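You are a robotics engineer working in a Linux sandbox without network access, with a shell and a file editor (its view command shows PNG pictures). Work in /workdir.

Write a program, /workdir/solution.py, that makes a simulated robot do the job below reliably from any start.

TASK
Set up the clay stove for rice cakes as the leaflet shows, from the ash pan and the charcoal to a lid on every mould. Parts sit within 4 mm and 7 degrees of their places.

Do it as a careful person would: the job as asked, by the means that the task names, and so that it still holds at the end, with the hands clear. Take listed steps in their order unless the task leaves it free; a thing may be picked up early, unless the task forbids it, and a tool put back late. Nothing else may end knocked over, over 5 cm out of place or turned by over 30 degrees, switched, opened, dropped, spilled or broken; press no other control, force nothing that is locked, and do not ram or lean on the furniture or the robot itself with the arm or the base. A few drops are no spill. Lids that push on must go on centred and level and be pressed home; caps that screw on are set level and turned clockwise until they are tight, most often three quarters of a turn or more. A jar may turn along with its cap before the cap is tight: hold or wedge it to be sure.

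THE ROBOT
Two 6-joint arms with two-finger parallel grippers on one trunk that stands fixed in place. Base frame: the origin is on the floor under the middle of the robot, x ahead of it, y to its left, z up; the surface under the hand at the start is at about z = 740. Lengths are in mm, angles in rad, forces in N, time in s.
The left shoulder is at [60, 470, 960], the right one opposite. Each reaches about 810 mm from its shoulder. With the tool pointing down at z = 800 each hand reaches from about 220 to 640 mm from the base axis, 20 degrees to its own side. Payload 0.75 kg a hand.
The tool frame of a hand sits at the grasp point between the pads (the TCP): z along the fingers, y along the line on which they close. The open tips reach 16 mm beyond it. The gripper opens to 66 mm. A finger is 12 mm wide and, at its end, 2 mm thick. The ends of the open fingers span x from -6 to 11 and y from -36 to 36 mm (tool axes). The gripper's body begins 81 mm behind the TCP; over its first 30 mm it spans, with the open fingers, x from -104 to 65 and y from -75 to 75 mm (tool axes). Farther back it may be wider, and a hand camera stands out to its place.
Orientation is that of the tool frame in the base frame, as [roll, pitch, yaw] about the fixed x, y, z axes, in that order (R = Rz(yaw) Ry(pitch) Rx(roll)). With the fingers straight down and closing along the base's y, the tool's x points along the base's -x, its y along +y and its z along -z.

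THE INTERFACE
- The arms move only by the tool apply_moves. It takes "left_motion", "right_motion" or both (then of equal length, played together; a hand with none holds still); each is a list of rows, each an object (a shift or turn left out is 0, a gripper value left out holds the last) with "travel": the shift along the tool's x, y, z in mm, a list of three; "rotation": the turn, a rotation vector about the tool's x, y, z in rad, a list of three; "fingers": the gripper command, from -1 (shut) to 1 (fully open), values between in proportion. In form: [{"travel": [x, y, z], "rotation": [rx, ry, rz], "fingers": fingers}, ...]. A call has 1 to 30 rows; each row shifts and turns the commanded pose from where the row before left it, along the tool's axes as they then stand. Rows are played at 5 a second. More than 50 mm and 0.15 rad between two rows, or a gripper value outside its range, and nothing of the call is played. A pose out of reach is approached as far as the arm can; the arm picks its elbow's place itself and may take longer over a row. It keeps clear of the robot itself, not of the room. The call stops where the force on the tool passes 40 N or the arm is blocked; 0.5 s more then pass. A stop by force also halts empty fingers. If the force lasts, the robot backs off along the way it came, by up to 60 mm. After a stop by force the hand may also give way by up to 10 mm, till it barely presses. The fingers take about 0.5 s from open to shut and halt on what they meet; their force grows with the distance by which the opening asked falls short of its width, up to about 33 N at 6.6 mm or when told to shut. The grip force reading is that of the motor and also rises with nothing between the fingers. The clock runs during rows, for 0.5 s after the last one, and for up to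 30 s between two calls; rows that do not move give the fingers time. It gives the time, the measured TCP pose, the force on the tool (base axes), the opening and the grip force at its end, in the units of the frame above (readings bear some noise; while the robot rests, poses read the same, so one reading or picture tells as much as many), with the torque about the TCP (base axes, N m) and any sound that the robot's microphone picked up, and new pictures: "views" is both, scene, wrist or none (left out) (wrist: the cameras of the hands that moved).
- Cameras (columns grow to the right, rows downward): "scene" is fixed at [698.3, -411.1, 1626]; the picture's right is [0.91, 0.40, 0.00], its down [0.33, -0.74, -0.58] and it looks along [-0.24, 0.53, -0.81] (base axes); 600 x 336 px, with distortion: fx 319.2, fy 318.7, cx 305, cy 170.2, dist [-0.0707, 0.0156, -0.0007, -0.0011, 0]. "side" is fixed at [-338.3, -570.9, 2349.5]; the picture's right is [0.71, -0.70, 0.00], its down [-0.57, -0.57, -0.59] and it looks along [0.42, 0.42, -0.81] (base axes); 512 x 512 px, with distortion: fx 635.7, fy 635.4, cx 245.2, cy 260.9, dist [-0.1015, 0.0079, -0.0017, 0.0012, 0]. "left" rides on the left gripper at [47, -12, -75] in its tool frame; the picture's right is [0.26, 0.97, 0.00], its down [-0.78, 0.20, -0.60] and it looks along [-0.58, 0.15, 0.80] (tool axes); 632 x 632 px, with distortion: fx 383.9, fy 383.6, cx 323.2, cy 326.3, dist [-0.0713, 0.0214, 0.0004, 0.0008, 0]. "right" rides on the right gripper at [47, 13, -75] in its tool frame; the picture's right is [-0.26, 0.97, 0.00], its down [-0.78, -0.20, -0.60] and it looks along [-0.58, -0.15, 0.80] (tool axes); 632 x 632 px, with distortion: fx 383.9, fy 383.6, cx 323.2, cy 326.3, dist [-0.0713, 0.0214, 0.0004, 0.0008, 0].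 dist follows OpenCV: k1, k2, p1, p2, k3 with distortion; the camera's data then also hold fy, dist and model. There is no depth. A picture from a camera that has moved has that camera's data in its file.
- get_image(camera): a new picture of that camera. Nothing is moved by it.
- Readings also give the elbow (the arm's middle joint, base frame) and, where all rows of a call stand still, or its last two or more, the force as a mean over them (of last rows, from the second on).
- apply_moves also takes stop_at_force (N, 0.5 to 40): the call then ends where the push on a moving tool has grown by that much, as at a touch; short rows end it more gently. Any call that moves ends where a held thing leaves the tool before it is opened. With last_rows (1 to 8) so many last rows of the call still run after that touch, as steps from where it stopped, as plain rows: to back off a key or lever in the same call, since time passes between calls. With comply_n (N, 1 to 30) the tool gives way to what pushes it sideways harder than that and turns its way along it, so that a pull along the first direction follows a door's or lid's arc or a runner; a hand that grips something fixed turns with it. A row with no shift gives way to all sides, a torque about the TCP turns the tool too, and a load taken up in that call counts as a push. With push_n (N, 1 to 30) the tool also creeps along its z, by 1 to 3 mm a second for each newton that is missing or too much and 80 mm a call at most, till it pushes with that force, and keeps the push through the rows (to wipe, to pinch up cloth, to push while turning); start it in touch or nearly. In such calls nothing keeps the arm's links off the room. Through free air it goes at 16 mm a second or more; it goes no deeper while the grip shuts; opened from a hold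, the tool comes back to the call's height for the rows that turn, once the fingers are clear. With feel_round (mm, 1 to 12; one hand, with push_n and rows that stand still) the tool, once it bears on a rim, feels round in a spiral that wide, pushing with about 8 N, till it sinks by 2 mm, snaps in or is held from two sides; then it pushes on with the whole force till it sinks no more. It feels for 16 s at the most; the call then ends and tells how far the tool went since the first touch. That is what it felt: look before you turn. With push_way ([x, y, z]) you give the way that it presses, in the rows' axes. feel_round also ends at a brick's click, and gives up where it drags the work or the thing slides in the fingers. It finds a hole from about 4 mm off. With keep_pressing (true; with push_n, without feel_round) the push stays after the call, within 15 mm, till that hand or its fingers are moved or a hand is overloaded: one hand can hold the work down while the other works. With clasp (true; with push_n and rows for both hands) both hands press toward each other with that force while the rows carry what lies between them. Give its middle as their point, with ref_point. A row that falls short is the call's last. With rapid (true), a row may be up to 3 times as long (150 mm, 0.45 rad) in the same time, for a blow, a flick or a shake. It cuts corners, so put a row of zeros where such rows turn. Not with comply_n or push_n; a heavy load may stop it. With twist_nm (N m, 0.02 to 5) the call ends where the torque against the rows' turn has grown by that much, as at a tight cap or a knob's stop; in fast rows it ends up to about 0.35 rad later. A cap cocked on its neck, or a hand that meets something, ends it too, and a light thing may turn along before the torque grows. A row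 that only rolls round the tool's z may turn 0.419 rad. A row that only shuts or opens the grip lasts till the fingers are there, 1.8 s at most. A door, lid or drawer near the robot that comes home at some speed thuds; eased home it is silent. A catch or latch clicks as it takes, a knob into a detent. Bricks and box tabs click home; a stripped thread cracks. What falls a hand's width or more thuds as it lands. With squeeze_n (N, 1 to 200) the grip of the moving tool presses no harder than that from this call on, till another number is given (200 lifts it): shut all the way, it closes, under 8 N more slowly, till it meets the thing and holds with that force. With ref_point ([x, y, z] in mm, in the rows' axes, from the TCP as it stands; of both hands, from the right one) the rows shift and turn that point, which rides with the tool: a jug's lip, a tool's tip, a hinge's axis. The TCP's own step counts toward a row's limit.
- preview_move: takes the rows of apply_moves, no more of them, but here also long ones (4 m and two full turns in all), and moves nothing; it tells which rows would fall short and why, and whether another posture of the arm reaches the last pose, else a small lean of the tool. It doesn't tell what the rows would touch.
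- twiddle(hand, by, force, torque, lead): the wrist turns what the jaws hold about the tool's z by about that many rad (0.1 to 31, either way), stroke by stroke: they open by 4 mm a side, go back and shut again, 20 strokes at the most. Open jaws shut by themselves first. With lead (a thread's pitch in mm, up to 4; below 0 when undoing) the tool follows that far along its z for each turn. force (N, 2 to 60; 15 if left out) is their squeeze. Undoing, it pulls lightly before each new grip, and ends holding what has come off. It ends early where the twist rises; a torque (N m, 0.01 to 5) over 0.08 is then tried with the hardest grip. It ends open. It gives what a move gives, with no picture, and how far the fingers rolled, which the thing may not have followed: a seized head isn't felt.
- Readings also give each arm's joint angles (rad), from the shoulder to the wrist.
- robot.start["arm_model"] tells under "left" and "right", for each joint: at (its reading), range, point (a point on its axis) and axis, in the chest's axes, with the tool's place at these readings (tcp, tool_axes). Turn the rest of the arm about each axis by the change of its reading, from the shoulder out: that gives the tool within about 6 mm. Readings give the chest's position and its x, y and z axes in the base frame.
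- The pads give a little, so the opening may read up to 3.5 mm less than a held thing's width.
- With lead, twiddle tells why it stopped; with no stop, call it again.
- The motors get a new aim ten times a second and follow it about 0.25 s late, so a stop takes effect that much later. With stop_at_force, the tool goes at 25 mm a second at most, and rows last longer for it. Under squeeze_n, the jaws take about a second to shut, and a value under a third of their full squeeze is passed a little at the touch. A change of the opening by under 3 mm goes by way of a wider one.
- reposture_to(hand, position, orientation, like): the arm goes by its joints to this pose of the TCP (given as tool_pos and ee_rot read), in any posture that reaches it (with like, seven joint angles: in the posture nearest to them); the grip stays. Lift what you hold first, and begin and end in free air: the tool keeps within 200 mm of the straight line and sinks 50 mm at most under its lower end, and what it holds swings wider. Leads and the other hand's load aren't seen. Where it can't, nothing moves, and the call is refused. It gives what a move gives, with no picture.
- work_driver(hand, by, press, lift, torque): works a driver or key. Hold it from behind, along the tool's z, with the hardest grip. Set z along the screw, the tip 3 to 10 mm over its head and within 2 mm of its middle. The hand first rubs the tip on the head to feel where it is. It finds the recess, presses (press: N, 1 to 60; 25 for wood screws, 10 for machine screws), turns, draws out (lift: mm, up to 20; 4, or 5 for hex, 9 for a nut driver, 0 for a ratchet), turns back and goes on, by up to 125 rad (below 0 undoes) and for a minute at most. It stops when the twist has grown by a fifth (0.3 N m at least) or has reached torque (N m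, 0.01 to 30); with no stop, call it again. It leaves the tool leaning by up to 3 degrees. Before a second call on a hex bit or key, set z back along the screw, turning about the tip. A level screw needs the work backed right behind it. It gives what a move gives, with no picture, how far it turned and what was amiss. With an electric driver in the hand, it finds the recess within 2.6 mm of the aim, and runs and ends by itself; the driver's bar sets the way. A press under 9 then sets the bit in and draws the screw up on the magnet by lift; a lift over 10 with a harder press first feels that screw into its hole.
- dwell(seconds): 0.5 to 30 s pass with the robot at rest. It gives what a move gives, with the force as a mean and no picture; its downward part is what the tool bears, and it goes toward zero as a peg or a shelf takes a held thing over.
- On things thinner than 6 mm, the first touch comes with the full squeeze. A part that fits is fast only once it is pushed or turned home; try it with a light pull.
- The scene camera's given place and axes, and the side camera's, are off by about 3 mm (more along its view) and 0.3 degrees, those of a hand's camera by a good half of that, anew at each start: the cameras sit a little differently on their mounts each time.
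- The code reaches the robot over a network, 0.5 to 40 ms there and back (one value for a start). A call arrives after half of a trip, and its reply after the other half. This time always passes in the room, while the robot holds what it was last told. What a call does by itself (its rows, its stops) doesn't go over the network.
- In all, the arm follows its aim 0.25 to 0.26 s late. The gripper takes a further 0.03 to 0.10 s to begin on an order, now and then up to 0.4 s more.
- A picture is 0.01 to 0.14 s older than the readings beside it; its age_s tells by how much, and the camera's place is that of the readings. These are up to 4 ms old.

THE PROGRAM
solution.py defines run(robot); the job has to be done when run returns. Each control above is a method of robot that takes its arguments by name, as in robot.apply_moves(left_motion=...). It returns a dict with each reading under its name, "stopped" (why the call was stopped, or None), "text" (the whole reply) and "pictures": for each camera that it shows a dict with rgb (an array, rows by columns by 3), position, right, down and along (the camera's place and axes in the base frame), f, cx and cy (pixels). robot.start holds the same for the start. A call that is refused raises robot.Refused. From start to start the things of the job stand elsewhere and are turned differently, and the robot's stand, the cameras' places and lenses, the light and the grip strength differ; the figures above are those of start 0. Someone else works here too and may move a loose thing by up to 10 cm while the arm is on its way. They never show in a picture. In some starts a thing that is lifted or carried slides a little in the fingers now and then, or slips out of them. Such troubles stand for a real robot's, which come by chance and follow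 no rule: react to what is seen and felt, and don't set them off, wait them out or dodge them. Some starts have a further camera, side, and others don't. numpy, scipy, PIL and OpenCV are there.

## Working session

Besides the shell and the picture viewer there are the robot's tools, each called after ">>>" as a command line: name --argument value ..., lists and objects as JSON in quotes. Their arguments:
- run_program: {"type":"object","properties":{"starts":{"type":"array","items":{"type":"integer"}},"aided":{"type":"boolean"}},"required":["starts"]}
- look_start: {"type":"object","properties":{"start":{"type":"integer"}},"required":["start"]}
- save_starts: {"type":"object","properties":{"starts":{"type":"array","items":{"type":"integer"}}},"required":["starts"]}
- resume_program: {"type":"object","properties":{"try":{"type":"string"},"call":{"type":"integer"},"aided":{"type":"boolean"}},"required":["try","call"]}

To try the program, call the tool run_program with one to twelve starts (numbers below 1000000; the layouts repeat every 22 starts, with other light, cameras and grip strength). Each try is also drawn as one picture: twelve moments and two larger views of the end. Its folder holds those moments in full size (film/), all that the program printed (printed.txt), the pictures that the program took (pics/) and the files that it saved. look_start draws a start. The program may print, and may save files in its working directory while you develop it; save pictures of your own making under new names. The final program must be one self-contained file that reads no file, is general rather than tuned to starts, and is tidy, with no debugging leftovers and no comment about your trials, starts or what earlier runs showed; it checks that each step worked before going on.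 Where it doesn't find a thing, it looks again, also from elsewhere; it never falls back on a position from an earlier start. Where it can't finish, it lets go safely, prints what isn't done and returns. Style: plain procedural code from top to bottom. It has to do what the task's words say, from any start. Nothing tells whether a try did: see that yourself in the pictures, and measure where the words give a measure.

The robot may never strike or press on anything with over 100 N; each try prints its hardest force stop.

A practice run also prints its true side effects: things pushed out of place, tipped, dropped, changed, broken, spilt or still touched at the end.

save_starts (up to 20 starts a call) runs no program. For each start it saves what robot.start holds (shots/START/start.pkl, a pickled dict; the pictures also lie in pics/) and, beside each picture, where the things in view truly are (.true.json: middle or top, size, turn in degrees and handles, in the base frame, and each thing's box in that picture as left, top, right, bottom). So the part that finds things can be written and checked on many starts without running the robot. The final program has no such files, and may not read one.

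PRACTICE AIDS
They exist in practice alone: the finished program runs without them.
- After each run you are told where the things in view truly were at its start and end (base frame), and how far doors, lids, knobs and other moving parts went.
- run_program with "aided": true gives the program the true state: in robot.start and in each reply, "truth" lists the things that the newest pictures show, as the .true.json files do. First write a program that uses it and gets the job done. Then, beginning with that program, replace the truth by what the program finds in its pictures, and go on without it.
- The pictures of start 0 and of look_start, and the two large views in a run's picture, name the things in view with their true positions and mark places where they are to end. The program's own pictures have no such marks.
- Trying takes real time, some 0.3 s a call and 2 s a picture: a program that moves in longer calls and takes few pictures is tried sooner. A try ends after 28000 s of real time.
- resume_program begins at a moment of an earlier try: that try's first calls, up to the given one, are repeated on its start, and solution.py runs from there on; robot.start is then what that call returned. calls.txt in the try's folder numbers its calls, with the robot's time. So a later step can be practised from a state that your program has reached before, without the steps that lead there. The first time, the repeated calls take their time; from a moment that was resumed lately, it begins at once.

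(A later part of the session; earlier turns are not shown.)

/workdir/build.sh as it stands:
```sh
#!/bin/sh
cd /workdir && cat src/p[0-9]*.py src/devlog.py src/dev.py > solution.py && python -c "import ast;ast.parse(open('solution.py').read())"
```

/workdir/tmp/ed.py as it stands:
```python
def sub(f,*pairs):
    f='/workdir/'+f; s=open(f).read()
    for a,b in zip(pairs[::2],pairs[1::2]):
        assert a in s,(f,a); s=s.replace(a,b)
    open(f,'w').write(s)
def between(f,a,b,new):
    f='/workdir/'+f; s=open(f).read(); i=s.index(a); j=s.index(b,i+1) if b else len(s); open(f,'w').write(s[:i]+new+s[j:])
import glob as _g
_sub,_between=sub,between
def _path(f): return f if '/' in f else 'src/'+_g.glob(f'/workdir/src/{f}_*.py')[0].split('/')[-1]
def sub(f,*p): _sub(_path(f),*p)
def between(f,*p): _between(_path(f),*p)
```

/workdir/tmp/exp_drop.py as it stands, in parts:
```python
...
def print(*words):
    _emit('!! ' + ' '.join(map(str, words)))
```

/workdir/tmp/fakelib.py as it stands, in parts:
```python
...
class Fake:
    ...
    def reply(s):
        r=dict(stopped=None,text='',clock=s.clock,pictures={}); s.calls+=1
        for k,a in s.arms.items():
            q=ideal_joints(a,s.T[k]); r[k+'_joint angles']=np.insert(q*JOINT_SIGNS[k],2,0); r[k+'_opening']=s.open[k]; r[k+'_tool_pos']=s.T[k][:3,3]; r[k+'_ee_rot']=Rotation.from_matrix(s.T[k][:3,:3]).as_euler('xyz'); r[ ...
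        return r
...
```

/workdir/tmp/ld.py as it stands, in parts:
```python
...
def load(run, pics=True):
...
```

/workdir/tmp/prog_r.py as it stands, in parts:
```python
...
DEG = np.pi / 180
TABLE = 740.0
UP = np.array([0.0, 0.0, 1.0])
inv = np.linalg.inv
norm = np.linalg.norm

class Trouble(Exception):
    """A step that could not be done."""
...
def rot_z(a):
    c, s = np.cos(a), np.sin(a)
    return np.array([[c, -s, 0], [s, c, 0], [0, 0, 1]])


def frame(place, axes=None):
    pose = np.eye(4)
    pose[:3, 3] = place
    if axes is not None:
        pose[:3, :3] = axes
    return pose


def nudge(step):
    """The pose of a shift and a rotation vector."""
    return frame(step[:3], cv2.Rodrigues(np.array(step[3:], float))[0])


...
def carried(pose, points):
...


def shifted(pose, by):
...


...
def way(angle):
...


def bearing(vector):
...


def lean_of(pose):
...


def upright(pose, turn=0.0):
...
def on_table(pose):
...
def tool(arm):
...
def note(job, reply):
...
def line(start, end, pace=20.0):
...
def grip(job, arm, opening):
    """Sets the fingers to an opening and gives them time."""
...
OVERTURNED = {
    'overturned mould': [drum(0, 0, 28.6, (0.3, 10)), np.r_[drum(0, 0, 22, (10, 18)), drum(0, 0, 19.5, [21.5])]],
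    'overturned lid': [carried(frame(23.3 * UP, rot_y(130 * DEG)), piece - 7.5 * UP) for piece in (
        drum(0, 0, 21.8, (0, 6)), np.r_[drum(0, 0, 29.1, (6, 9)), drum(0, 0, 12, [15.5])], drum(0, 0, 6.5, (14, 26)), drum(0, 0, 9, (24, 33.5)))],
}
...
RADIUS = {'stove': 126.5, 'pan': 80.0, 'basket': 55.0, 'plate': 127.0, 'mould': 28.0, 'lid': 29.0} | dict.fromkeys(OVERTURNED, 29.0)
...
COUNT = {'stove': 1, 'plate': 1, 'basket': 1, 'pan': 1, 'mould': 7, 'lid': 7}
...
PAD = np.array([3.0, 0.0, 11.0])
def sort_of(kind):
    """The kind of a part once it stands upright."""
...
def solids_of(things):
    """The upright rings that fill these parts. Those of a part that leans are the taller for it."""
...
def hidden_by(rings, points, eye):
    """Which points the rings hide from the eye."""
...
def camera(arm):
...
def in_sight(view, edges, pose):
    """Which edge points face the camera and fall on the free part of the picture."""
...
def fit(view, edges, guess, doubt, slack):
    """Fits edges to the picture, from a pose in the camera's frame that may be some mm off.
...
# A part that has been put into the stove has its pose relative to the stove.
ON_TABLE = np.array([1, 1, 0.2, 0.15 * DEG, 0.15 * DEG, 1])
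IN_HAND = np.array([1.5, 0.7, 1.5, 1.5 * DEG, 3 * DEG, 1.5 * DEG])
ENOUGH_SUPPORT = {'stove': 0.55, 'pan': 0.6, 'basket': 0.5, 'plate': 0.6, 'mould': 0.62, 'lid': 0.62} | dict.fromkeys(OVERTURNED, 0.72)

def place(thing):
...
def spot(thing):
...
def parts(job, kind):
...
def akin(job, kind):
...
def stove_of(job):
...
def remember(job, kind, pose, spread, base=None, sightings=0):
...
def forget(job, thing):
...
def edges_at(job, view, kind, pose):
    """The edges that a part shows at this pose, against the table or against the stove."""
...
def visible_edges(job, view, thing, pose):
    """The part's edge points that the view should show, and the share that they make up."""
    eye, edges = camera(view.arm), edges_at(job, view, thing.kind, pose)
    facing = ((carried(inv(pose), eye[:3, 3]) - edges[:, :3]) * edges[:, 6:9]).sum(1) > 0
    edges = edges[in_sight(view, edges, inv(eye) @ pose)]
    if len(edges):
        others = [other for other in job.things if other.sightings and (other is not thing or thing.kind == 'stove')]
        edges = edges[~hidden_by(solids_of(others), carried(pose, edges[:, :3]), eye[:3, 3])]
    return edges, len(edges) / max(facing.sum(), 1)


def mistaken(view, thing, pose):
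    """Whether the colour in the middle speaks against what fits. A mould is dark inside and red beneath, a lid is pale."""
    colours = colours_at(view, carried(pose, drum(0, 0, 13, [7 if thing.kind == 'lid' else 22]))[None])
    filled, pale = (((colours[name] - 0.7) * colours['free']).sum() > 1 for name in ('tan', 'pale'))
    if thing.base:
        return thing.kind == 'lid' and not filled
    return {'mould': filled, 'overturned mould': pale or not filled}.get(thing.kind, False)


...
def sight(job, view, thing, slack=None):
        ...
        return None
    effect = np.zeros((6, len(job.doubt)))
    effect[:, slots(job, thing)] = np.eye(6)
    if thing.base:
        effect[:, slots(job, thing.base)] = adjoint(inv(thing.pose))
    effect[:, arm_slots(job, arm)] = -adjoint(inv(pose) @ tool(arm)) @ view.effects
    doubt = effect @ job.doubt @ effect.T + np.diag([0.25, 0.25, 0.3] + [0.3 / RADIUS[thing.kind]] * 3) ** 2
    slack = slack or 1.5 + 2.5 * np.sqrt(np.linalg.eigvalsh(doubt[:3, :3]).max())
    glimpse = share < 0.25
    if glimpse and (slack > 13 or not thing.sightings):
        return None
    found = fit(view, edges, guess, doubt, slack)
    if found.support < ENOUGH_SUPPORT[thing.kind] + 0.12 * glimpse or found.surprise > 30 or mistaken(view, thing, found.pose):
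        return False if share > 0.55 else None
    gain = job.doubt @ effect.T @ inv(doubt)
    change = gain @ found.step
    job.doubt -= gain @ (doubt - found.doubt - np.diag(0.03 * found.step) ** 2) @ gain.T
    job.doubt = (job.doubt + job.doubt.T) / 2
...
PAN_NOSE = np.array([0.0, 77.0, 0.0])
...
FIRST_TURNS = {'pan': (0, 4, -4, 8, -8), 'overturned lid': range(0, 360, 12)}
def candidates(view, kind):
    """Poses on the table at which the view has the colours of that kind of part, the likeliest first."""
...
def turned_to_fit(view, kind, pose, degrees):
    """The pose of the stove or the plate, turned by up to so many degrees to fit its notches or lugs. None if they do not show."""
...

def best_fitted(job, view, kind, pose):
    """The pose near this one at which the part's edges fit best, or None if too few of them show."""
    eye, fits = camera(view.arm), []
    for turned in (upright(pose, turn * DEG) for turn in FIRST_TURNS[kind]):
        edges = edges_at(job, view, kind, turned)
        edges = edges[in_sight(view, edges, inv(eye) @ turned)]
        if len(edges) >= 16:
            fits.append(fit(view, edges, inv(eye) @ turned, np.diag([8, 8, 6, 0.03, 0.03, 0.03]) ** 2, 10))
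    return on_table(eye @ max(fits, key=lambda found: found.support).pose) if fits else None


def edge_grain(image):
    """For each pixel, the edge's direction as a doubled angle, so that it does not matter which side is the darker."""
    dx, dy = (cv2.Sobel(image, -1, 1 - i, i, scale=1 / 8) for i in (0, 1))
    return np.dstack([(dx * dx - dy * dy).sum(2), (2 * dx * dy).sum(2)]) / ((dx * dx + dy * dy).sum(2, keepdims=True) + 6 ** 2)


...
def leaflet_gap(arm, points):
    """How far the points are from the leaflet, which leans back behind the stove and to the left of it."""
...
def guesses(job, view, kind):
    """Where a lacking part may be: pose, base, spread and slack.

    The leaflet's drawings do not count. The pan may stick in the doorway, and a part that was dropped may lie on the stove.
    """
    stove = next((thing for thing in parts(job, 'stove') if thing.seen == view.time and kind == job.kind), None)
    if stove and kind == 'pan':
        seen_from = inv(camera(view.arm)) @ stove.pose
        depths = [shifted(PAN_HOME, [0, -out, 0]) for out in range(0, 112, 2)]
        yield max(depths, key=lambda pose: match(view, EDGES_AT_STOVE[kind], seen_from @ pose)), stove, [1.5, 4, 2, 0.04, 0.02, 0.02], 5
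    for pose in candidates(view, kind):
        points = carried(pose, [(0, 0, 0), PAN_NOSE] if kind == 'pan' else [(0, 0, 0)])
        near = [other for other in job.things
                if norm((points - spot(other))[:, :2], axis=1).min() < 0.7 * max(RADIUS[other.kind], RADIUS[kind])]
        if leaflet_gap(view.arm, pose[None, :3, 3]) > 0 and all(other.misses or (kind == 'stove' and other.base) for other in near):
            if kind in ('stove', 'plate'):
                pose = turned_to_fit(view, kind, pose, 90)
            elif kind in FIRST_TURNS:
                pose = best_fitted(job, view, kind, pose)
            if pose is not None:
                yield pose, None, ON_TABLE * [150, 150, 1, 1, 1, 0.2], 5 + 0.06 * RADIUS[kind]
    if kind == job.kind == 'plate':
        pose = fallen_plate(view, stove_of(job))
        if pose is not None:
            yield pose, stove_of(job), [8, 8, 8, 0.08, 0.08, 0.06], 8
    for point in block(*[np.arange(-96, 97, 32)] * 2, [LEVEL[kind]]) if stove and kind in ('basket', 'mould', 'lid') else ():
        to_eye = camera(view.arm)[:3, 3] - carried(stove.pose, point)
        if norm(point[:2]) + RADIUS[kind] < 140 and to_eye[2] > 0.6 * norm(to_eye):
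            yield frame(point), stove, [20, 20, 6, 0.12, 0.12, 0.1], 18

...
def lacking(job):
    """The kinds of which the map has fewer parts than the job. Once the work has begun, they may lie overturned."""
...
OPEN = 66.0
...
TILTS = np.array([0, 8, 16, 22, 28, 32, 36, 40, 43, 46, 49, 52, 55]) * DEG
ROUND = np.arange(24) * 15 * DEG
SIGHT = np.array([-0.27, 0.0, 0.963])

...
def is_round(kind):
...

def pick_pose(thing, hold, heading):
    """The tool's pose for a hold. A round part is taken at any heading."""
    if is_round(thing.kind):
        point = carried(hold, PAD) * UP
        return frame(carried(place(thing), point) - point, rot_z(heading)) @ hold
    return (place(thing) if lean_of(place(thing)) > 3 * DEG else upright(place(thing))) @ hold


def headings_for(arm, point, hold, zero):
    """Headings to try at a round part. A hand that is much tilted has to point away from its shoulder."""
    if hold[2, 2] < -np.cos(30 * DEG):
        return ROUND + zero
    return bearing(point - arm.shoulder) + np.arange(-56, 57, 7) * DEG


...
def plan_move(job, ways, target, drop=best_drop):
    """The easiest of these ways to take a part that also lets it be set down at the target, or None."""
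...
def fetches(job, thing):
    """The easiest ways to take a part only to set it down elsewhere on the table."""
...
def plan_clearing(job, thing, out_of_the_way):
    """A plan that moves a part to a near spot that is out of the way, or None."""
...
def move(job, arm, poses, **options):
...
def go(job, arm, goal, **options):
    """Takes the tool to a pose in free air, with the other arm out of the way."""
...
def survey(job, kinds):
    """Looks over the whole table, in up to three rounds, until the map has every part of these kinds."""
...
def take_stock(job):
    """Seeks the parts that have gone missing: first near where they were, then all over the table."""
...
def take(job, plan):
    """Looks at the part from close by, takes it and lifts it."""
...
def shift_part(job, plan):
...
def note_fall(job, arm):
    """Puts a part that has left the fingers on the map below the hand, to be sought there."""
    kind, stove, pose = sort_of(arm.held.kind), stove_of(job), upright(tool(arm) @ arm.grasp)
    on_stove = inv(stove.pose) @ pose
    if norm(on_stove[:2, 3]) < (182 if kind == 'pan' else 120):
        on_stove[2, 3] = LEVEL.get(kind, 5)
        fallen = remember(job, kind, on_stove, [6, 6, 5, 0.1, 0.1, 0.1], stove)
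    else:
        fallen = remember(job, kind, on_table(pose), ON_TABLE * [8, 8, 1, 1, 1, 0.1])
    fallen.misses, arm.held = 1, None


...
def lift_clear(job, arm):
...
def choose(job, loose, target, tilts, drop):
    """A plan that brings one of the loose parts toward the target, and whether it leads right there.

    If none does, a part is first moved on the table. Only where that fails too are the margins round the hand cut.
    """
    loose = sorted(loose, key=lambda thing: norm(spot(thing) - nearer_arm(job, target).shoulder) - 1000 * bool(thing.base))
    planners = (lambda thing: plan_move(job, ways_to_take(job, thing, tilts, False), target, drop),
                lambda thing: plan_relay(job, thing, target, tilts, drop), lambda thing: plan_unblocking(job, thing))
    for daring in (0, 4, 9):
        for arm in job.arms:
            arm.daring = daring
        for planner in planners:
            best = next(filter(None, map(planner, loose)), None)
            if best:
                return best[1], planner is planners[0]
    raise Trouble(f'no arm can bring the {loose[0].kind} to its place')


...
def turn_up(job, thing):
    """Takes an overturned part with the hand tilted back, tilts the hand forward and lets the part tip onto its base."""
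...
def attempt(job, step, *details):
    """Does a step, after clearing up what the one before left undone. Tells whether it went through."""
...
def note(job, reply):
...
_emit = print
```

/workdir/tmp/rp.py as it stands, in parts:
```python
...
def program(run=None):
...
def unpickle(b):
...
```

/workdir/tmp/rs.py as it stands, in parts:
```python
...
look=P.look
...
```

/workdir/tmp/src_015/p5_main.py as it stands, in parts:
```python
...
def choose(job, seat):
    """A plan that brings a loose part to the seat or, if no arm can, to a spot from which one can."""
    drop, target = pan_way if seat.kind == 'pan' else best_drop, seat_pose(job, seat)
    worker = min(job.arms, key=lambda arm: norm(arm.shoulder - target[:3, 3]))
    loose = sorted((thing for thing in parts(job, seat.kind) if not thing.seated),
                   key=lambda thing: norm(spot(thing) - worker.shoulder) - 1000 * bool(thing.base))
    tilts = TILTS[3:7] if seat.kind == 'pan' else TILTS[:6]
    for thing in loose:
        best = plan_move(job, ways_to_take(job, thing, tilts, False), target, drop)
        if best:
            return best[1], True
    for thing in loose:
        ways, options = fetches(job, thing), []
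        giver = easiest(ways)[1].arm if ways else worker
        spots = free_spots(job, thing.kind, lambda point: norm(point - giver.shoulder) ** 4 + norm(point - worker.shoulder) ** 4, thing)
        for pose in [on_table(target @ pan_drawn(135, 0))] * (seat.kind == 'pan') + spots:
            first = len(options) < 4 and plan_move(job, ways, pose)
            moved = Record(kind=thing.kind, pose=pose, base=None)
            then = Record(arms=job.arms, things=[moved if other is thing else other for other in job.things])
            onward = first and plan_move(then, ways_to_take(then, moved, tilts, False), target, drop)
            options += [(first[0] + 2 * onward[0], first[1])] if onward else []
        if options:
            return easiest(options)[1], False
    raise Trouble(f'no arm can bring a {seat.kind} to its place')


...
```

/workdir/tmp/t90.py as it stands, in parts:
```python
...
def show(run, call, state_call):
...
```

```bash
cd /workdir/tmp && cp -r ../src src_033 && cat > e121.py <<'E'
from ed import *
sub('p2',
"""        others = [other for other in job.things if other.sightings and (other is not thing or thing.kind == 'stove')]
        edges = edges[~hidden_by(solids_of(others), carried(pose, edges[:, :3]), eye[:3, 3])]
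""",
"""        others = [other for other in job.things if other.sightings and other is not thing and (other is thing.base or not other.misses)]
        rings = solids_of(others + [thing] * (thing.kind == 'stove' and thing.sightings > 0))
        edges = edges[~hidden_by(rings, carried(pose, edges[:, :3]), eye[:3, 3])]
""",
"""    glimpse = share < 0.25
""", """    glimpse = share < (0.6 if thing.kind in OVERTURNED else 0.25)
""",
"""ON_TABLE = np.array([1, 1, 0.2, 0.15 * DEG, 0.15 * DEG, 1])
""", """ON_TABLE = np.array([1, 1, 0.2, 0.15 * DEG, 0.15 * DEG, 1])
ON_ANOTHER = np.array([1, 1, 7, 7 * DEG, 7 * DEG, 1])
""")
between('p2', 'def best_fitted(', 'def edge_grain(', '''def may_lean(job, kind, pose):
    """Whether a part that turns up here may have come to rest on another."""
    others = [other for other in job.things if not (other.misses and sort_of(other.kind) == sort_of(kind))]
    return bool(job.kind) and kind != 'stove' and any(
        norm((spot(other) - pose[:3, 3])[:2]) < RADIUS[kind] + RADIUS[other.kind] for other in others if not other.base)


def leanings(view, kind, pose):
    """Raised and tilted poses that the view shows at the same place as this one on the table."""
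    ray = camera(view.arm)[:3, 3] - pose[:3, 3]
    leans = [(11, 0, 0), (22, 0, 0)] + [(min(RADIUS[kind] * lean, 22), lean, a) for lean in (0.2, 0.4) for a in ROUND[::4]]
    return [shifted(pose, rise * ray / ray[2]) @ nudge([0, 0, 0, *lean * way(a)]) for rise, lean, a in leans]


def best_fitted(job, view, kind, starts):
    """The pose at which the part's edges fit best, from these first guesses. None if too few of the edges show."""
    eye, fits = camera(view.arm), []
    for start in starts:
        edges = edges_at(job, view, kind, start)
        edges = edges[in_sight(view, edges, inv(eye) @ start)]
        if len(edges) >= 16:
            sway = 0.03 + 0.05 * (start[2, 3] > TABLE)
            fits.append(fit(view, edges, inv(eye) @ start, np.diag([8, 8, 6, sway, sway, 0.03]) ** 2, 10))
    return eye @ max(fits, key=lambda found: found.support).pose if fits else None


def refined(job, view, kind, pose):
    """A closer guess at a part whose colours show at this pose, and how it lies. None if it does not fit."""
    pose = turned_to_fit(view, kind, pose, 90) if kind in ('stove', 'plate') else pose
    if pose is None:
        return None, None
    leaning, starts = may_lean(job, kind, pose), [upright(pose, turn * DEG) for turn in FIRST_TURNS.get(kind, [0])]
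    if leaning and kind not in OVERTURNED:
        starts += [other for start in starts[:3] for other in leanings(view, kind, start)]
    if len(starts) > 1:
        pose = best_fitted(job, view, kind, starts)
    return (pose, ON_ANOTHER) if leaning or pose is None else (on_table(pose), ON_TABLE)


''')
between('p2', "    for pose in candidates(view, kind):\n        points", "    if kind == job.kind == 'plate':", '''    rivals = parts(job, 'stove') if job.kind and kind in ('pan', 'basket', 'plate') else job.things
    for pose in candidates(view, kind):
        points = carried(pose, [(0, 0, 0), PAN_NOSE] if kind == 'pan' else [(0, 0, 0)])
        near = [other for other in rivals
                if norm((points - spot(other))[:, :2], axis=1).min() < 0.7 * max(RADIUS[other.kind], RADIUS[kind])]
        if leaflet_gap(view.arm, pose[None, :3, 3]) > 0 and all(other.misses or (kind == 'stove' and other.base) for other in near):
            pose, spread = refined(job, view, kind, pose)
            if pose is not None:
                yield pose, None, spread * [150, 150, 1, 1, 1, 0.2], 5 + 0.06 * RADIUS[kind]
''')
sub('p4', """        fallen = remember(job, kind, on_table(pose), ON_TABLE * [8, 8, 1, 1, 1, 0.1])
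""", """        fallen = remember(job, kind, on_table(pose), (ON_ANOTHER if may_lean(job, kind, pose) else ON_TABLE) * [8, 8, 1, 1, 1, 0.1])
""")
sub('p5', """    raise Trouble(f'no arm can bring the {loose[0].kind} to its place')""",
"""    for thing in loose:
        thing.misses = 1
    raise Trouble(f'no arm can bring the {loose[0].kind} to its place')""")
sub('p3', "ROUND = np.arange(24) * 15 * DEG\n", "")
sub('p1', "UP = np.array([0.0, 0.0, 1.0])\n", "UP = np.array([0.0, 0.0, 1.0])\nROUND = np.arange(24) * 15 * DEG\n")
E
python e121.py && python rs.py 033_start149 388 389 -n -v 2>&1 | tail -3; cat > t151.py <<'E'
from rp import *
run='033_start151'
P=program(); L=load(run); S=pickle.load(open(f'/workdir/runs/{run}/states.pkl','rb')); print(sorted(S))
P._emit=lambda *w:None
for s in sorted(S):
  if s>=78:
    job=unpickle(S[s]); job.kind='basket'
    for i in range(s+1,s+9):
        r=L[i][2]
        if r['pictures']:
            job=unpickle(S[s]); job.kind='basket'; P.note(job,r); a=job.arms['right' in r['pictures']]
            for t in P.parts(job,'basket'): P.forget(job,t)
            v=P.look(job,a,True)
            print(i,P.camera(a)[:3,3].round(),[(P.spot(t).round(1).tolist(),round(P.lean_of(t.pose)/P.DEG,1),round(float(t.found.support),2)) for t in P.parts(job,'basket')])
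    if s>100: break
E
python t151.py; cat exp_drop.py
```

```text
389 left [('overturned lid', [256.0, 288.0, 740.0], 0, 0, 1.0)]
[13, 69, 84, 91, 97, 106, 113, 121, 127, 146, 152]
85 [317. 579. 972.] [([342.4, 613.9, 754.4], np.float64(8.2), 0.83)]
86 [314. 576. 924.] [([342.5, 613.5, 752.5], np.float64(8.4), 0.79)]
90 [ 264.  576. 1028.] [([341.1, 613.7, 755.9], np.float64(8.8), 0.75)]
91 [ 279.  519. 1124.] [([341.7, 614.7, 751.2], np.float64(8.1), 0.65)]
92 [292. 613. 975.] [([342.1, 614.6, 754.6], np.float64(8.9), 0.83)]
92 [292. 613. 975.] [([342.1, 614.7, 754.6], np.float64(8.9), 0.83)]
96 [ 264.  574. 1030.] [([341.1, 613.8, 756.1], np.float64(9.2), 0.75)]
97 [ 280.  520. 1124.] [([341.0, 615.5, 750.9], np.float64(8.6), 0.73)]
98 [338. 570. 975.] [([343.3, 613.6, 753.6], np.float64(7.5), 0.77)]
99 [338. 571. 924.] [([343.3, 613.4, 752.2], np.float64(7.7), 0.72)]
98 [338. 570. 975.] [([343.3, 613.6, 753.7], np.float64(7.6), 0.77)]
99 [338. 571. 924.] [([343.2, 613.4, 752.2], np.float64(7.8), 0.72)]
103 [ 266.  574. 1029.] [([340.7, 613.4, 756.2], np.float64(7.8), 0.8)]
104 [ 283.  519. 1126.] [([341.4, 615.7, 750.7], np.float64(9.8), 0.79)]
105 [322. 678. 972.] [([342.9, 613.3, 748.3], np.float64(6.6), 0.73)]
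107 [300. 634. 975.] [([342.3, 615.1, 754.2], np.float64(8.2), 0.78)]
108 [300. 635. 924.] [([342.2, 615.3, 752.4], np.float64(8.3), 0.74)]
112 [ 265.  573. 1030.] [([340.7, 613.2, 756.1], np.float64(7.8), 0.78)]
113 [ 281.  519. 1125.] [([341.2, 616.2, 750.2], np.float64(9.9), 0.74)]
114 [359. 573. 975.] [([344.1, 613.3, 753.8], np.float64(7.6), 0.72)]
# lets a carried part go at a chosen distance from the stove's axis
_drop = Record(job=None, at=None, rng=None)
_send = send
def send(job, arm, rows, views='none'):
    if _drop.at is not None and arm.held and len(rows) > 7:
        pose, axis = tool(arm), spot(stove_of(job))[:2]
        for k, row in enumerate(rows):
            pose = pose @ nudge(np.r_[row.get('travel', [0, 0, 0]), row.get('rotation', [0, 0, 0])])
            if norm((pose @ arm.grasp)[:2, 3] - axis) < _drop.at and k > 1:
                rows = [dict(r) for r in (rows + [{}] * 5)[:k + 5]]
                rows[k + 1]["fingers"] = min(1, (arm.plan.width + 14) / 33 - 1)
                note(job, job.robot.apply_moves(**{arm.name + '_motion': rows[:30]}, views='none'))
                note(job, job.robot.apply_moves(**{arm.name + '_motion': [{'fingers': -1}]}, views='none'))
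                arm.adrift, arm.command = True, resting_command(arm)
                _emit(f'INJECTED drop of {arm.held.kind} wanted {round(_drop.at)} {_odd(job)}')
                _drop.at = None
                job.reply['stopped'] = 'the held thing left the tool'
                return False
    return _send(job, arm, rows, views)
def _odd(job):
    T = job.reply.get('truth') or []
    st = spot(stove_of(job))
    return [(t['name'].split()[-1], np.round(np.array(t['centre']) - st).astype(int).tolist(), int(t['tilt'])) for t in T
            if t['tilt'] > 1 or (t['centre'][2] > 800 and t['name'] != 'clay stove' and norm(astray(job, np.array(t['centre'], float))) > 12)]

def print(*words):
    _emit('!! ' + ' '.join(map(str, words)))
```

```bash
cd /workdir && cat > tmp/exp_mode_lean.py <<'E'
# drops parts onto their neighbours on purpose and sees whether they are fetched again
def _odd(job):
    return [(t['name'].split()[-1], np.round(t['centre']).astype(int).tolist(), int(t['tilt'])) for t in job.reply.get('truth') or []
            if t['tilt'] > 1 or (t['centre'][2] > {'pan': 758, 'basket': 770, 'plate': 747, 'mould': 753, 'lid': 759, 'stove': 802}[t['name'].split()[-1]])]
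def _inject(job, kind, rng):
    take_stock(job)
    things = [t for t in parts(job, kind) if not t.base]
    thing = things[rng.integers(len(things))]
    ways = fetches(job, thing)
    others = sorted([t for t in job.things if t is not thing and t.kind != 'stove'], key=lambda t: norm(spot(t) - spot(thing)))
    for _ in range(40):
        other = others[rng.integers(min(3, len(others)))]
        r = rng.uniform(0.35, 0.9) if other.kind != 'plate' else rng.uniform(0.6, 0.95)
        point = spot(other) + way(rng.uniform(0, 7)) * r * (RADIUS[kind] + RADIUS[other.kind])
        if cv2.pointPolygonTest(job.field, tuple(point[:2]), True) < 0.8 * RADIUS[kind] or norm(point - spot(stove_of(job))) < 135 + RADIUS[kind]: continue
        top = max(solids_of([t])[:, 5].max() for t in others if norm(spot(t) - point) < RADIUS[kind] + RADIUS[t.kind] + 10)
        if top > TABLE + 40: continue
        target = frame([*point[:2], top + 12], rot_z(rng.uniform(0, 7)))
        best = plan_move(job, ways, target)
        if best:
            plan = best[1]; arm = plan.arm
            take(job, plan); end = upright(target, plan.turn) @ inv(arm.grasp)
            go(job, arm, shifted(end, 25 * UP)); move(job, arm, line(tool(arm), end, 10))
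            note_fall(job, arm); grip(job, arm, arm.plan.width + 12); grip(job, arm, OPEN if kind != 'plate' else 40); lift_clear(job, arm)
            job.reply = job.robot.get_image(camera='scene') | {k: v for k, v in job.reply.items() if k not in ('truth',)}
            _emit(f'INJECTED {kind} on {other.kind} at {np.round(point[:2])} {_odd(job)}')
            job.point = point
            return
def _fetch(job, kind):
    take_stock(job)
    if kind in lacking(job): survey(job, [kind])
    _emit('map ' + str([(t.kind, np.round(spot(t)).astype(int).tolist(), round(lean_of(place(t)) / DEG)) for t in job.things if lean_of(place(t)) > 1 * DEG or spot(t)[2] > TABLE + 3 or t.kind in OVERTURNED]) + str(lacking(job)))
    if kind in lacking(job): raise Trouble('LOST')
    thing = min(akin(job, kind), key=lambda t: norm(spot(t) - job.point))
    if thing.kind in OVERTURNED: turn_up(job, thing); raise Trouble('turned up')
    for daring in (0, 4, 9):
        for arm in job.arms: arm.daring = daring
        best = plan_clearing(job, thing, lambda pose: norm(pose[:3, 3] - spot(thing)) > 30)
        if best: break
    if not best: raise Trouble('NO PLAN')
    shift_part(job, best[1])
_set_up = set_up
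def set_up(job):
    rng = np.random.default_rng(int(abs(job.robot.start['left_tool_pos'][0] * 10 + job.robot.start['right_tool_pos'][1] * 1000)))
    for kind in ('basket', 'pan', 'mould', 'lid', 'plate', 'basket', 'mould', 'lid'):
        job.kind, job.point = kind, None
        attempt(job, _inject, kind, rng)
        if job.point is None: _emit(f'no injection {kind}'); continue
        ok = any(attempt(job, _fetch, kind) for _ in range(4))
        _emit(f'RESULT {kind} {ok} {_odd(job)}')
        if not ok: break
E
cp tmp/exp_mode_lean.py tmp/exp_mode.py; ./build.sh
```

```text
(no output)
```

>>> run_program --starts '[153,154,155,156]' --aided true

```text
start 153: the program ran to its end; ended at 1029 s after 333 calls; force stops 0; side effects: cs basket is still touched; picture: runs/034_start153/film.png
truly, at the start (base frame, mm): clay stove middle [436.0, 341.0, 800.0], turned -90.0 degrees; ash pan middle [239.0, 452.0, 756.0], turned 180.0 degrees; charcoal basket middle [308.0, 822.0, 768.0], turned 78.0 degrees; mould plate middle [480.0, 610.0, 745.0], turned -90.0 degrees; clay mould middle [261.0, 160.0, 751.0], turned -108.0 degrees; mould lid middle [247.0, 291.0, 757.0], turned 146.0 degrees; clay mould middle [275.0, -61.0, 751.0], turned -94.0 degrees; mould lid middle [361.0, 144.0, 757.0], turned 25.0 degrees; clay mould middle [421.0, -183.0, 751.0], turned 21.0 degrees; mould lid middle [292.0, 26.0, 757.0], turned -110.0 degrees; clay mould middle [674.0, 149.0, 751.0], turned 30.0 degrees; mould lid middle [440.0, 23.0, 757.0], turned -87.0 degrees; clay mould middle [522.0, -10.0, 751.0], turned -92.0 degrees; mould lid middle [660.0, 252.0, 757.0], turned -82.0 degrees; clay mould middle [527.0, -166.0, 751.0], turned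 27.0 degrees; mould lid middle [552.0, 166.0, 757.0], turned 97.0 degrees
truly, at the end (base frame, mm): clay stove middle [436.0, 341.0, 800.0], turned -90.0 degrees; ash pan middle [456.0, -91.0, 756.0], turned -91.0 degrees; charcoal basket middle [224.0, 322.0, 799.0], turned -22.0 degrees; mould plate middle [480.0, 610.0, 745.0], turned -90.0 degrees; clay mould middle [251.0, 172.0, 751.0], turned -83.0 degrees; mould lid middle [263.0, 271.0, 757.0], turned 155.0 degrees; clay mould middle [444.0, -147.0, 771.0], turned -109.0 degrees; mould lid middle [346.0, 85.0, 757.0], turned 44.0 degrees; clay mould middle [421.0, -183.0, 751.0], turned 22.0 degrees; mould lid middle [378.0, 132.0, 759.0], turned -98.0 degrees; clay mould middle [674.0, 149.0, 751.0], turned 30.0 degrees; mould lid middle [440.0, 23.0, 757.0], turned -87.0 degrees; clay mould middle [522.0, -10.0, 751.0], turned -92.0 degrees; mould lid middle [660.0, 252.0, 757.0], turned -82.0 degrees; clay mould middle [527.0, -166.0, 751.0], turned 27.0 degrees; mould lid middle [552.0, 166.0, 757.0], turned 97.0 degrees
1.0606060606060606 is not a number from -1 to 1
LOST
LOST
LOST
LOST
Not done: 1 plate, 1 basket, 1 pan, 7 mould, 7 lid
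clock 1028.8 calls 333

start 154: the program ran to its end; ended at 383 s after 215 calls; force stops 0; side effects: none; picture: runs/034_start154/film.png
truly, at the start (base frame, mm): clay stove middle [486.0, 277.0, 800.0], turned -85.0 degrees; ash pan middle [273.0, 493.0, 756.0], turned -6.0 degrees; charcoal basket middle [261.0, 692.0, 768.0], turned 138.0 degrees; mould plate middle [492.0, 609.0, 745.0], turned -77.0 degrees; clay mould middle [270.0, 266.0, 751.0], turned -61.0 degrees; mould lid middle [258.0, -22.0, 757.0], turned -52.0 degrees; clay mould middle [278.0, -109.0, 751.0], turned -95.0 degrees; mould lid middle [260.0, 166.0, 757.0], turned -103.0 degrees; clay mould middle [346.0, -4.0, 751.0], turned -86.0 degrees; mould lid middle [399.0, -139.0, 757.0], turned -101.0 degrees; clay mould middle [360.0, 84.0, 751.0], turned -92.0 degrees; mould lid middle [313.0, -196.0, 757.0], turned -81.0 degrees; clay mould middle [479.0, -47.0, 751.0], turned -42.0 degrees; mould lid middle [514.0, 69.0, 757.0], turned -90.0 degrees; clay mould middle [635.0, -81.0, 751.0], turned -171.0 degrees; mould lid middle [529.0, -198.0, 757.0], turned 41.0 degrees
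truly, at the end (base frame, mm): clay stove middle [486.0, 277.0, 800.0], turned -85.0 degrees; ash pan middle [369.0, 443.0, 756.0], turned -90.0 degrees; charcoal basket middle [328.0, 743.0, 768.0], turned 138.0 degrees; mould plate middle [506.0, 644.0, 745.0], turned -135.0 degrees; clay mould middle [270.0, 266.0, 751.0], turned -61.0 degrees; mould lid middle [258.0, -22.0, 757.0], turned -52.0 degrees; clay mould middle [278.0, -109.0, 751.0], turned -95.0 degrees; mould lid middle [260.0, 166.0, 757.0], turned -103.0 degrees; clay mould middle [392.0, 114.0, 755.0], turned -130.0 degrees; mould lid middle [329.0, 34.0, 767.0], turned -117.0 degrees; clay mould middle [354.0, 80.0, 751.0], turned -88.0 degrees; mould lid middle [312.0, -170.0, 757.0], turned -167.0 degrees; clay mould middle [468.0, -57.0, 751.0], turned -71.0 degrees; mould lid middle [514.0, 69.0, 757.0], turned -90.0 degrees; clay mould middle [635.0, -81.0, 751.0], turned -171.0 degrees; mould lid middle [529.0, -198.0, 757.0], turned 41.0 degrees
1.0606060606060606 is not a number from -1 to 1
turned up
1.0606060606060606 is not a number from -1 to 1
the lid is not where it was seen
there is no room to turn the overturned lid up
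there is no room to turn the overturned lid up
there is no room to turn the overturned lid up
Not done: 1 plate, 1 basket, 1 pan, 7 mould, 7 lid
clock 382.9 calls 214

start 155: the program ran to its end; ended at 384 s after 215 calls; force stops 0; side effects: none; picture: runs/034_start155/film.png
truly, at the start (base frame, mm): clay stove middle [467.0, 17.0, 800.0], turned 92.0 degrees; ash pan middle [272.0, 227.0, 756.0], turned 1.0 degrees; charcoal basket middle [269.0, 510.0, 768.0], turned -78.0 degrees; mould plate middle [494.0, 369.0, 745.0], turned 74.0 degrees; clay mould middle [242.0, -152.0, 751.0], turned 28.0 degrees; mould lid middle [260.0, -241.0, 757.0], turned -179.0 degrees; clay mould middle [271.0, -360.0, 751.0], turned -8.0 degrees; mould lid middle [444.0, -186.0, 757.0], turned 7.0 degrees; clay mould middle [340.0, -161.0, 751.0], turned 90.0 degrees; mould lid middle [318.0, -509.0, 757.0], turned 25.0 degrees; clay mould middle [453.0, -284.0, 751.0], turned 127.0 degrees; mould lid middle [541.0, -458.0, 757.0], turned 80.0 degrees; clay mould middle [716.0, -219.0, 751.0], turned 87.0 degrees; mould lid middle [531.0, -180.0, 757.0], turned -98.0 degrees; clay mould middle [627.0, -269.0, 751.0], turned -101.0 degrees; mould lid middle [450.0, -383.0, 757.0], turned -31.0 degrees
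truly, at the end (base frame, mm): clay stove middle [467.0, 17.0, 800.0], turned 92.0 degrees; ash pan middle [370.0, 221.0, 756.0], turned -135.0 degrees; charcoal basket middle [271.0, 123.0, 768.0], turned -151.0 degrees; mould plate middle [483.0, 405.0, 745.0], turned 0.0 degrees; clay mould middle [242.0, -152.0, 751.0], turned 28.0 degrees; mould lid middle [260.0, -241.0, 757.0], turned -179.0 degrees; clay mould middle [271.0, -360.0, 751.0], turned -8.0 degrees; mould lid middle [582.0, -310.0, 757.0], turned -84.0 degrees; clay mould middle [340.0, -161.0, 751.0], turned 90.0 degrees; mould lid middle [318.0, -509.0, 757.0], turned 25.0 degrees; clay mould middle [454.0, -286.0, 751.0], turned 126.0 degrees; mould lid middle [502.0, -314.0, 766.0], turned 69.0 degrees; clay mould middle [716.0, -219.0, 751.0], turned 87.0 degrees; mould lid middle [349.0, -400.0, 757.0], turned -54.0 degrees; clay mould middle [423.0, -238.0, 767.0], turned -115.0 degrees; mould lid middle [450.0, -383.0, 757.0], turned -31.0 degrees
1.0606060606060606 is not a number from -1 to 1
1.0606060606060606 is not a number from -1 to 1
the fingers missed the lid
the lid is not where it was seen
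the fingers missed the lid
the fingers missed the lid
Not done: 1 plate, 1 basket, 1 pan, 7 mould, 7 lid
clock 384.2 calls 214

start 156: the program ran to its end; ended at 347 s after 196 calls; force stops 0; side effects: none; picture: runs/034_start156/film.png
truly, at the start (base frame, mm): clay stove middle [492.0, 214.0, 800.0], turned -95.0 degrees; ash pan middle [280.0, 388.0, 756.0], turned 6.0 degrees; charcoal basket middle [299.0, 718.0, 768.0], turned -2.0 degrees; mould plate middle [516.0, 522.0, 745.0], turned -88.0 degrees; clay mould middle [247.0, 102.0, 751.0], turned -93.0 degrees; mould lid middle [252.0, -83.0, 757.0], turned 26.0 degrees; clay mould middle [300.0, -262.0, 751.0], turned -7.0 degrees; mould lid middle [350.0, -27.0, 757.0], turned 145.0 degrees; clay mould middle [551.0, -218.0, 751.0], turned 150.0 degrees; mould lid middle [239.0, 20.0, 757.0], turned -84.0 degrees; clay mould middle [251.0, 243.0, 751.0], turned 11.0 degrees; mould lid middle [452.0, -96.0, 757.0], turned 27.0 degrees; clay mould middle [661.0, -113.0, 751.0], turned 76.0 degrees; mould lid middle [643.0, 17.0, 757.0], turned 39.0 degrees; clay mould middle [486.0, 15.0, 751.0], turned -110.0 degrees; mould lid middle [349.0, -151.0, 757.0], turned 52.0 degrees
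truly, at the end (base frame, mm): clay stove middle [492.0, 214.0, 800.0], turned -95.0 degrees; ash pan middle [379.0, 399.0, 756.0], turned -135.0 degrees; charcoal basket middle [365.0, 641.0, 768.0], turned -48.0 degrees; mould plate middle [513.0, 517.0, 745.0], turned 179.0 degrees; clay mould middle [301.0, -81.0, 756.0], turned 0.0 degrees; mould lid middle [267.0, -180.0, 757.0], turned 51.0 degrees; clay mould middle [300.0, -262.0, 751.0], turned -7.0 degrees; mould lid middle [332.0, -3.0, 757.0], turned 143.0 degrees; clay mould middle [551.0, -218.0, 751.0], turned 150.0 degrees; mould lid middle [345.0, -87.0, 757.0], turned -22.0 degrees; clay mould middle [332.0, 481.0, 756.0], turned 178.0 degrees; mould lid middle [452.0, -96.0, 757.0], turned 27.0 degrees; clay mould middle [661.0, -113.0, 751.0], turned 76.0 degrees; mould lid middle [643.0, 17.0, 757.0], turned 39.0 degrees; clay mould middle [486.0, 15.0, 751.0], turned -110.0 degrees; mould lid middle [349.0, -151.0, 757.0], turned 52.0 degrees
1.0606060606060606 is not a number from -1 to 1
1.0606060606060606 is not a number from -1 to 1
Not done: 1 plate, 1 basket, 1 pan, 7 mould, 7 lid
clock 347.2 calls 195
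```

```bash
cd /workdir && for r in 153 154 155 156; do grep "INJECT\|!!\|RESULT\|map \[\|no inj" runs/034_start$r/dev.txt | cut -c1-210; echo; done
```

```text
31 INJECTED basket on plate at [373. 551.] [('basket', [365, 543, 776], 9)]
32 map [('basket', [371, 548, 754], 7)][]
43 RESULT basket True []
56 INJECTED pan on mould at [309. 137.] [('pan', [303, 127, 775], 20), ('mould', [255, 164, 758], 34)]
57 map [('pan', [311, 137, 760], 20), ('mould', [257, 177, 750], 34)][]
71 RESULT pan True []
82 !! 1.0606060606060606 is not a number from -1 to 1
82 no injection mould
99 INJECTED lid on lid at [329.  62.] [('mould', [444, -147, 771], 16)]
102 map [('mould', [261, 178, 751], 34), ('mould', [454, -141, 757], 16)][]
112 RESULT lid True [('mould', [444, -147, 771], 16), ('lid', [378, 132, 759], 4)]
112 no injection plate
124 INJECTED basket on lid at [232. 317.] [('basket', [223, 310, 800], 67), ('mould', [444, -147, 771], 16), ('lid', [378, 132, 759], 4)]
205 map [('mould', [452, -139, 760], 16)]['basket']
205 !! LOST
246 map [('mould', [452, -139, 760], 16)]['basket']
246 !! LOST
287 map [('mould', [452, -140, 760], 16)]['basket']
287 !! LOST
328 map [('mould', [452, -140, 760], 16), ('lid', [385, 140, 741], 1)]['basket']
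328 !! LOST
328 RESULT basket False [('basket', [224, 322, 799], 61), ('mould', [444, -147, 771], 16), ('lid', [378, 132, 759], 4)]
332 !! Not done: 1 plate, 1 basket, 1 pan, 7 mould, 7 lid

25 INJECTED basket on pan at [351. 534.] [('basket', [361, 535, 786], 8)]
27 map [('basket', [352, 535, 758], 8)][]
40 RESULT basket True []
52 INJECTED pan on plate at [355. 471.] []
53 map [][]
64 RESULT pan True []
71 !! 1.0606060606060606 is not a number from -1 to 1
71 no injection mould
90 INJECTED lid on lid at [ 414. -126.] [('mould', [392, 114, 755], 16), ('lid', [425, -128, 766], 38)]
93 map [('mould', [379, 111, 744], 15), ('overturned lid', [413, -129, 734], 12)][]
104 !! turned up
107 map [('mould', [379, 111, 744], 15)][]
118 RESULT lid True [('mould', [392, 114, 755], 16)]
131 INJECTED plate on pan at [314. 512.] [('plate', [324, 513, 771], 14), ('mould', [392, 114, 755], 16)]
132 map [('mould', [379, 111, 744], 15), ('plate', [316, 508, 764], 14)][]
143 RESULT plate True [('mould', [392, 114, 755], 16)]
155 INJECTED basket on pan at [422. 493.] [('basket', [426, 508, 788], 10), ('mould', [392, 114, 755], 16)]
156 map [('mould', [379, 111, 744], 15), ('basket', [419, 499, 760], 10)][]
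167 RESULT basket True [('mould', [392, 114, 755], 16)]
182 !! 1.0606060606060606 is not a number from -1 to 1
182 no injection mould
197 INJECTED lid on mould at [325.  42.] [('mould', [392, 114, 755], 16), ('lid', [329, 34, 767], 37)]
198 map [('mould', [379, 111, 744], 15), ('lid', [323, 39, 751], 10)][]
200 !! the lid is not where it was seen
203 map [('mould', [379, 111, 744], 15), ('overturned lid', [319, 33, 733], 13)][]
203 !! there is no room to turn the overturned lid up
206 map [('mould', [379, 111, 744], 15), ('overturned lid', [319, 33, 733], 13)][]
206 !! there is no room to turn the overturned lid up
209 map [('mould', [379, 111, 744], 15), ('overturned lid', [319, 33, 733], 13)][]
209 !! there is no room to turn the overturned lid up
209 RESULT lid False [('mould', [392, 114, 755], 16), ('lid', [329, 34, 767], 37)]
213 !! Not done: 1 plate, 1 basket, 1 pan, 7 mould, 7 lid

24 INJECTED basket on plate at [513. 221.] [('basket', [515, 220, 775], 8)]
25 map [('basket', [514, 220, 749], 6)][]
37 RESULT basket True []
49 INJECTED pan on plate at [395. 245.] []
50 map [][]
60 RESULT pan True []
69 !! 1.0606060606060606 is not a number from -1 to 1
69 no injection mould
84 INJECTED lid on lid at [ 535. -202.] [('lid', [582, -310, 757], 130)]
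85 map [('mould', [431, -246, 744], 16)][]
99 RESULT lid True [('lid', [582, -310, 757], 130)]
112 INJECTED plate on pan at [373. 291.] [('plate', [370, 294, 771], 14), ('lid', [582, -310, 757], 130)]
113 map [('mould', [431, -246, 744], 16), ('plate', [373, 289, 764], 14)][]
124 RESULT plate True [('lid', [582, -310, 757], 130)]
137 INJECTED basket on plate at [515. 290.] [('basket', [514, 288, 778], 11), ('lid', [582, -310, 757], 130)]
138 map [('mould', [431, -246, 744], 16), ('basket', [515, 287, 750], 10)][]
149 RESULT basket True [('lid', [582, -310, 757], 130)]
159 !! 1.0606060606060606 is not a number from -1 to 1
159 no injection mould
178 INJECTED lid on mould at [ 471. -310.] [('lid', [582, -310, 757], 130), ('lid', [500, -312, 767], 37), ('mould', [423, -238, 767], 16)]
179 map [('mould', [431, -247, 744], 16), ('mould', [425, -243, 755], 16), ('overturned lid', [588, -318, 740], 0), ('lid', [456, -287, 750], 7)][]
184 !! the fingers missed the lid
187 map [('mould', [431, -247, 744], 16), ('mould', [425, -242, 755], 16), ('overturned lid', [588, -318, 740], 0), ('lid', [455, -287, 751], 6)][]
188 !! the lid is not where it was seen
192 map [('mould', [430, -247, 744], 16), ('mould', [425, -242, 756], 16), ('overturned lid', [588, -318, 740], 0), ('lid', [456, -288, 751], 6)][]
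200 !! the fingers missed the lid
203 map [('mould', [430, -247, 744], 16), ('mould', [425, -242, 756], 16), ('overturned lid', [588, -318, 740], 0), ('lid', [455, -288, 752], 5)][]
207 !! the fingers missed the lid
207 RESULT lid False [('lid', [582, -310, 757], 130), ('lid', [502, -314, 766], 34), ('mould', [423, -238, 767], 16)]
213 !! Not done: 1 plate, 1 basket, 1 pan, 7 mould, 7 lid

23 INJECTED basket on pan at [317. 502.] [('basket', [324, 504, 782], 17)]
24 map [('basket', [320, 499, 753], 16)][]
35 RESULT basket True []
48 INJECTED pan on plate at [384. 473.] [('pan', [388, 473, 763], 11)]
49 map [('pan', [386, 476, 748], 11)][]
60 RESULT pan True []
67 !! 1.0606060606060606 is not a number from -1 to 1
67 no injection mould
84 INJECTED lid on lid at [279. -86.] [('mould', [332, 481, 756], 21)]
85 map [('mould', [328, 476, 744], 20)][]
101 RESULT lid True [('mould', [332, 481, 756], 21)]
114 INJECTED plate on pan at [493. 481.] [('plate', [498, 480, 758], 6), ('mould', [332, 481, 756], 21)]
115 map [('mould', [328, 476, 744], 20), ('plate', [494, 481, 752], 6)][]
128 RESULT plate True [('mould', [332, 481, 756], 21)]
140 INJECTED basket on pan at [467. 416.] [('basket', [475, 416, 786], 9), ('mould', [332, 481, 756], 21)]
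141 map [('mould', [328, 476, 744], 20), ('basket', [470, 415, 757], 9)][]
152 RESULT basket True [('mould', [332, 481, 756], 21)]
160 !! 1.0606060606060606 is not a number from -1 to 1
160 no injection mould
178 INJECTED lid on lid at [391. -61.] [('mould', [301, -81, 756], 18), ('mould', [332, 481, 756], 21)]
179 map [('mould', [328, 476, 744], 20), ('mould', [310, -80, 745], 17)][]
191 RESULT lid True [('mould', [301, -81, 756], 18), ('mould', [332, 481, 756], 21)]
194 !! Not done: 1 plate, 1 basket, 1 pan, 7 mould, 7 lid
```

```bash
cd /workdir/tmp && cat > e122.py <<'E'
from ed import *
sub('p2',
"for lean in (0.2, 0.4) for a in ROUND[::4]]", "for lean in (0.2, 0.4, 0.62) for a in ROUND[::3]]",
"""    return bool(job.kind) and kind != 'stove' and any(""", """    return bool(job.kind) and kind in MAY_LEAN and any(""",
"""    if leaning and kind not in OVERTURNED:
""", """    if leaning:
""",
"""    if thing.base:
        return thing.kind == 'lid' and not filled
    return {'mould': filled, 'overturned mould': pale or not filled}.get(thing.kind, False)
""", """    if thing.kind == 'lid':
        return not filled and (camera(view.arm) @ pose)[2, 3] > TABLE + 4
    return not thing.base and {'mould': filled, 'overturned mould': pale or not filled}.get(thing.kind, False)
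""")
sub('p2', "kind in MAY_LEAN and any(", "kind in COUNT and kind != 'stove' and any(")
between('p3', 'def pick_pose(', 'def headings_for(', '''def pick_pose(thing, hold, heading):
    """The tool's pose for a hold. A round part is taken at any heading. The hand leans along with a part that leans much."""
    pose = place(thing)
    if not is_round(thing.kind):
        return (pose if lean_of(pose) > 3 * DEG else upright(pose)) @ hold
    point, axes = carried(hold, PAD) * UP, (pose if lean_of(pose) > 20 * DEG else upright(pose))[:3, :3]
    return frame(carried(pose, point), axes @ rot_z(heading - bearing(pose[:3, 0]))) @ frame(-point) @ hold


''')
E
python e122.py; cd ..; sed -i 's/grip(job, arm, arm.plan.width + 12)/grip(job, arm, min(OPEN, arm.plan.width + 12))/; s/(.basket., .pan., .mould., .lid., .plate., .basket., .mould., .lid.)/("mould", "lid") * 4/; s/if not ok: break/pass/' tmp/exp_mode_lean.py; sed -i 's/if t is not thing and t.kind != .stove.\]/if t is not thing and t.kind != "stove" and (kind != "lid" or t.kind == "lid")]/' tmp/exp_mode_lean.py; cp tmp/exp_mode_lean.py tmp/exp_mode.py; tail -12 tmp/exp_mode.py; ./build.sh
```

```text
    if not best: raise Trouble('NO PLAN')
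    shift_part(job, best[1])
_set_up = set_up
def set_up(job):
    rng = np.random.default_rng(int(abs(job.robot.start['left_tool_pos'][0] * 10 + job.robot.start['right_tool_pos'][1] * 1000)))
    for kind in ("mould", "lid") * 4:
        job.kind, job.point = kind, None
        attempt(job, _inject, kind, rng)
        if job.point is None: _emit(f'no injection {kind}'); continue
        ok = any(attempt(job, _fetch, kind) for _ in range(4))
        _emit(f'RESULT {kind} {ok} {_odd(job)}')
        pass
```

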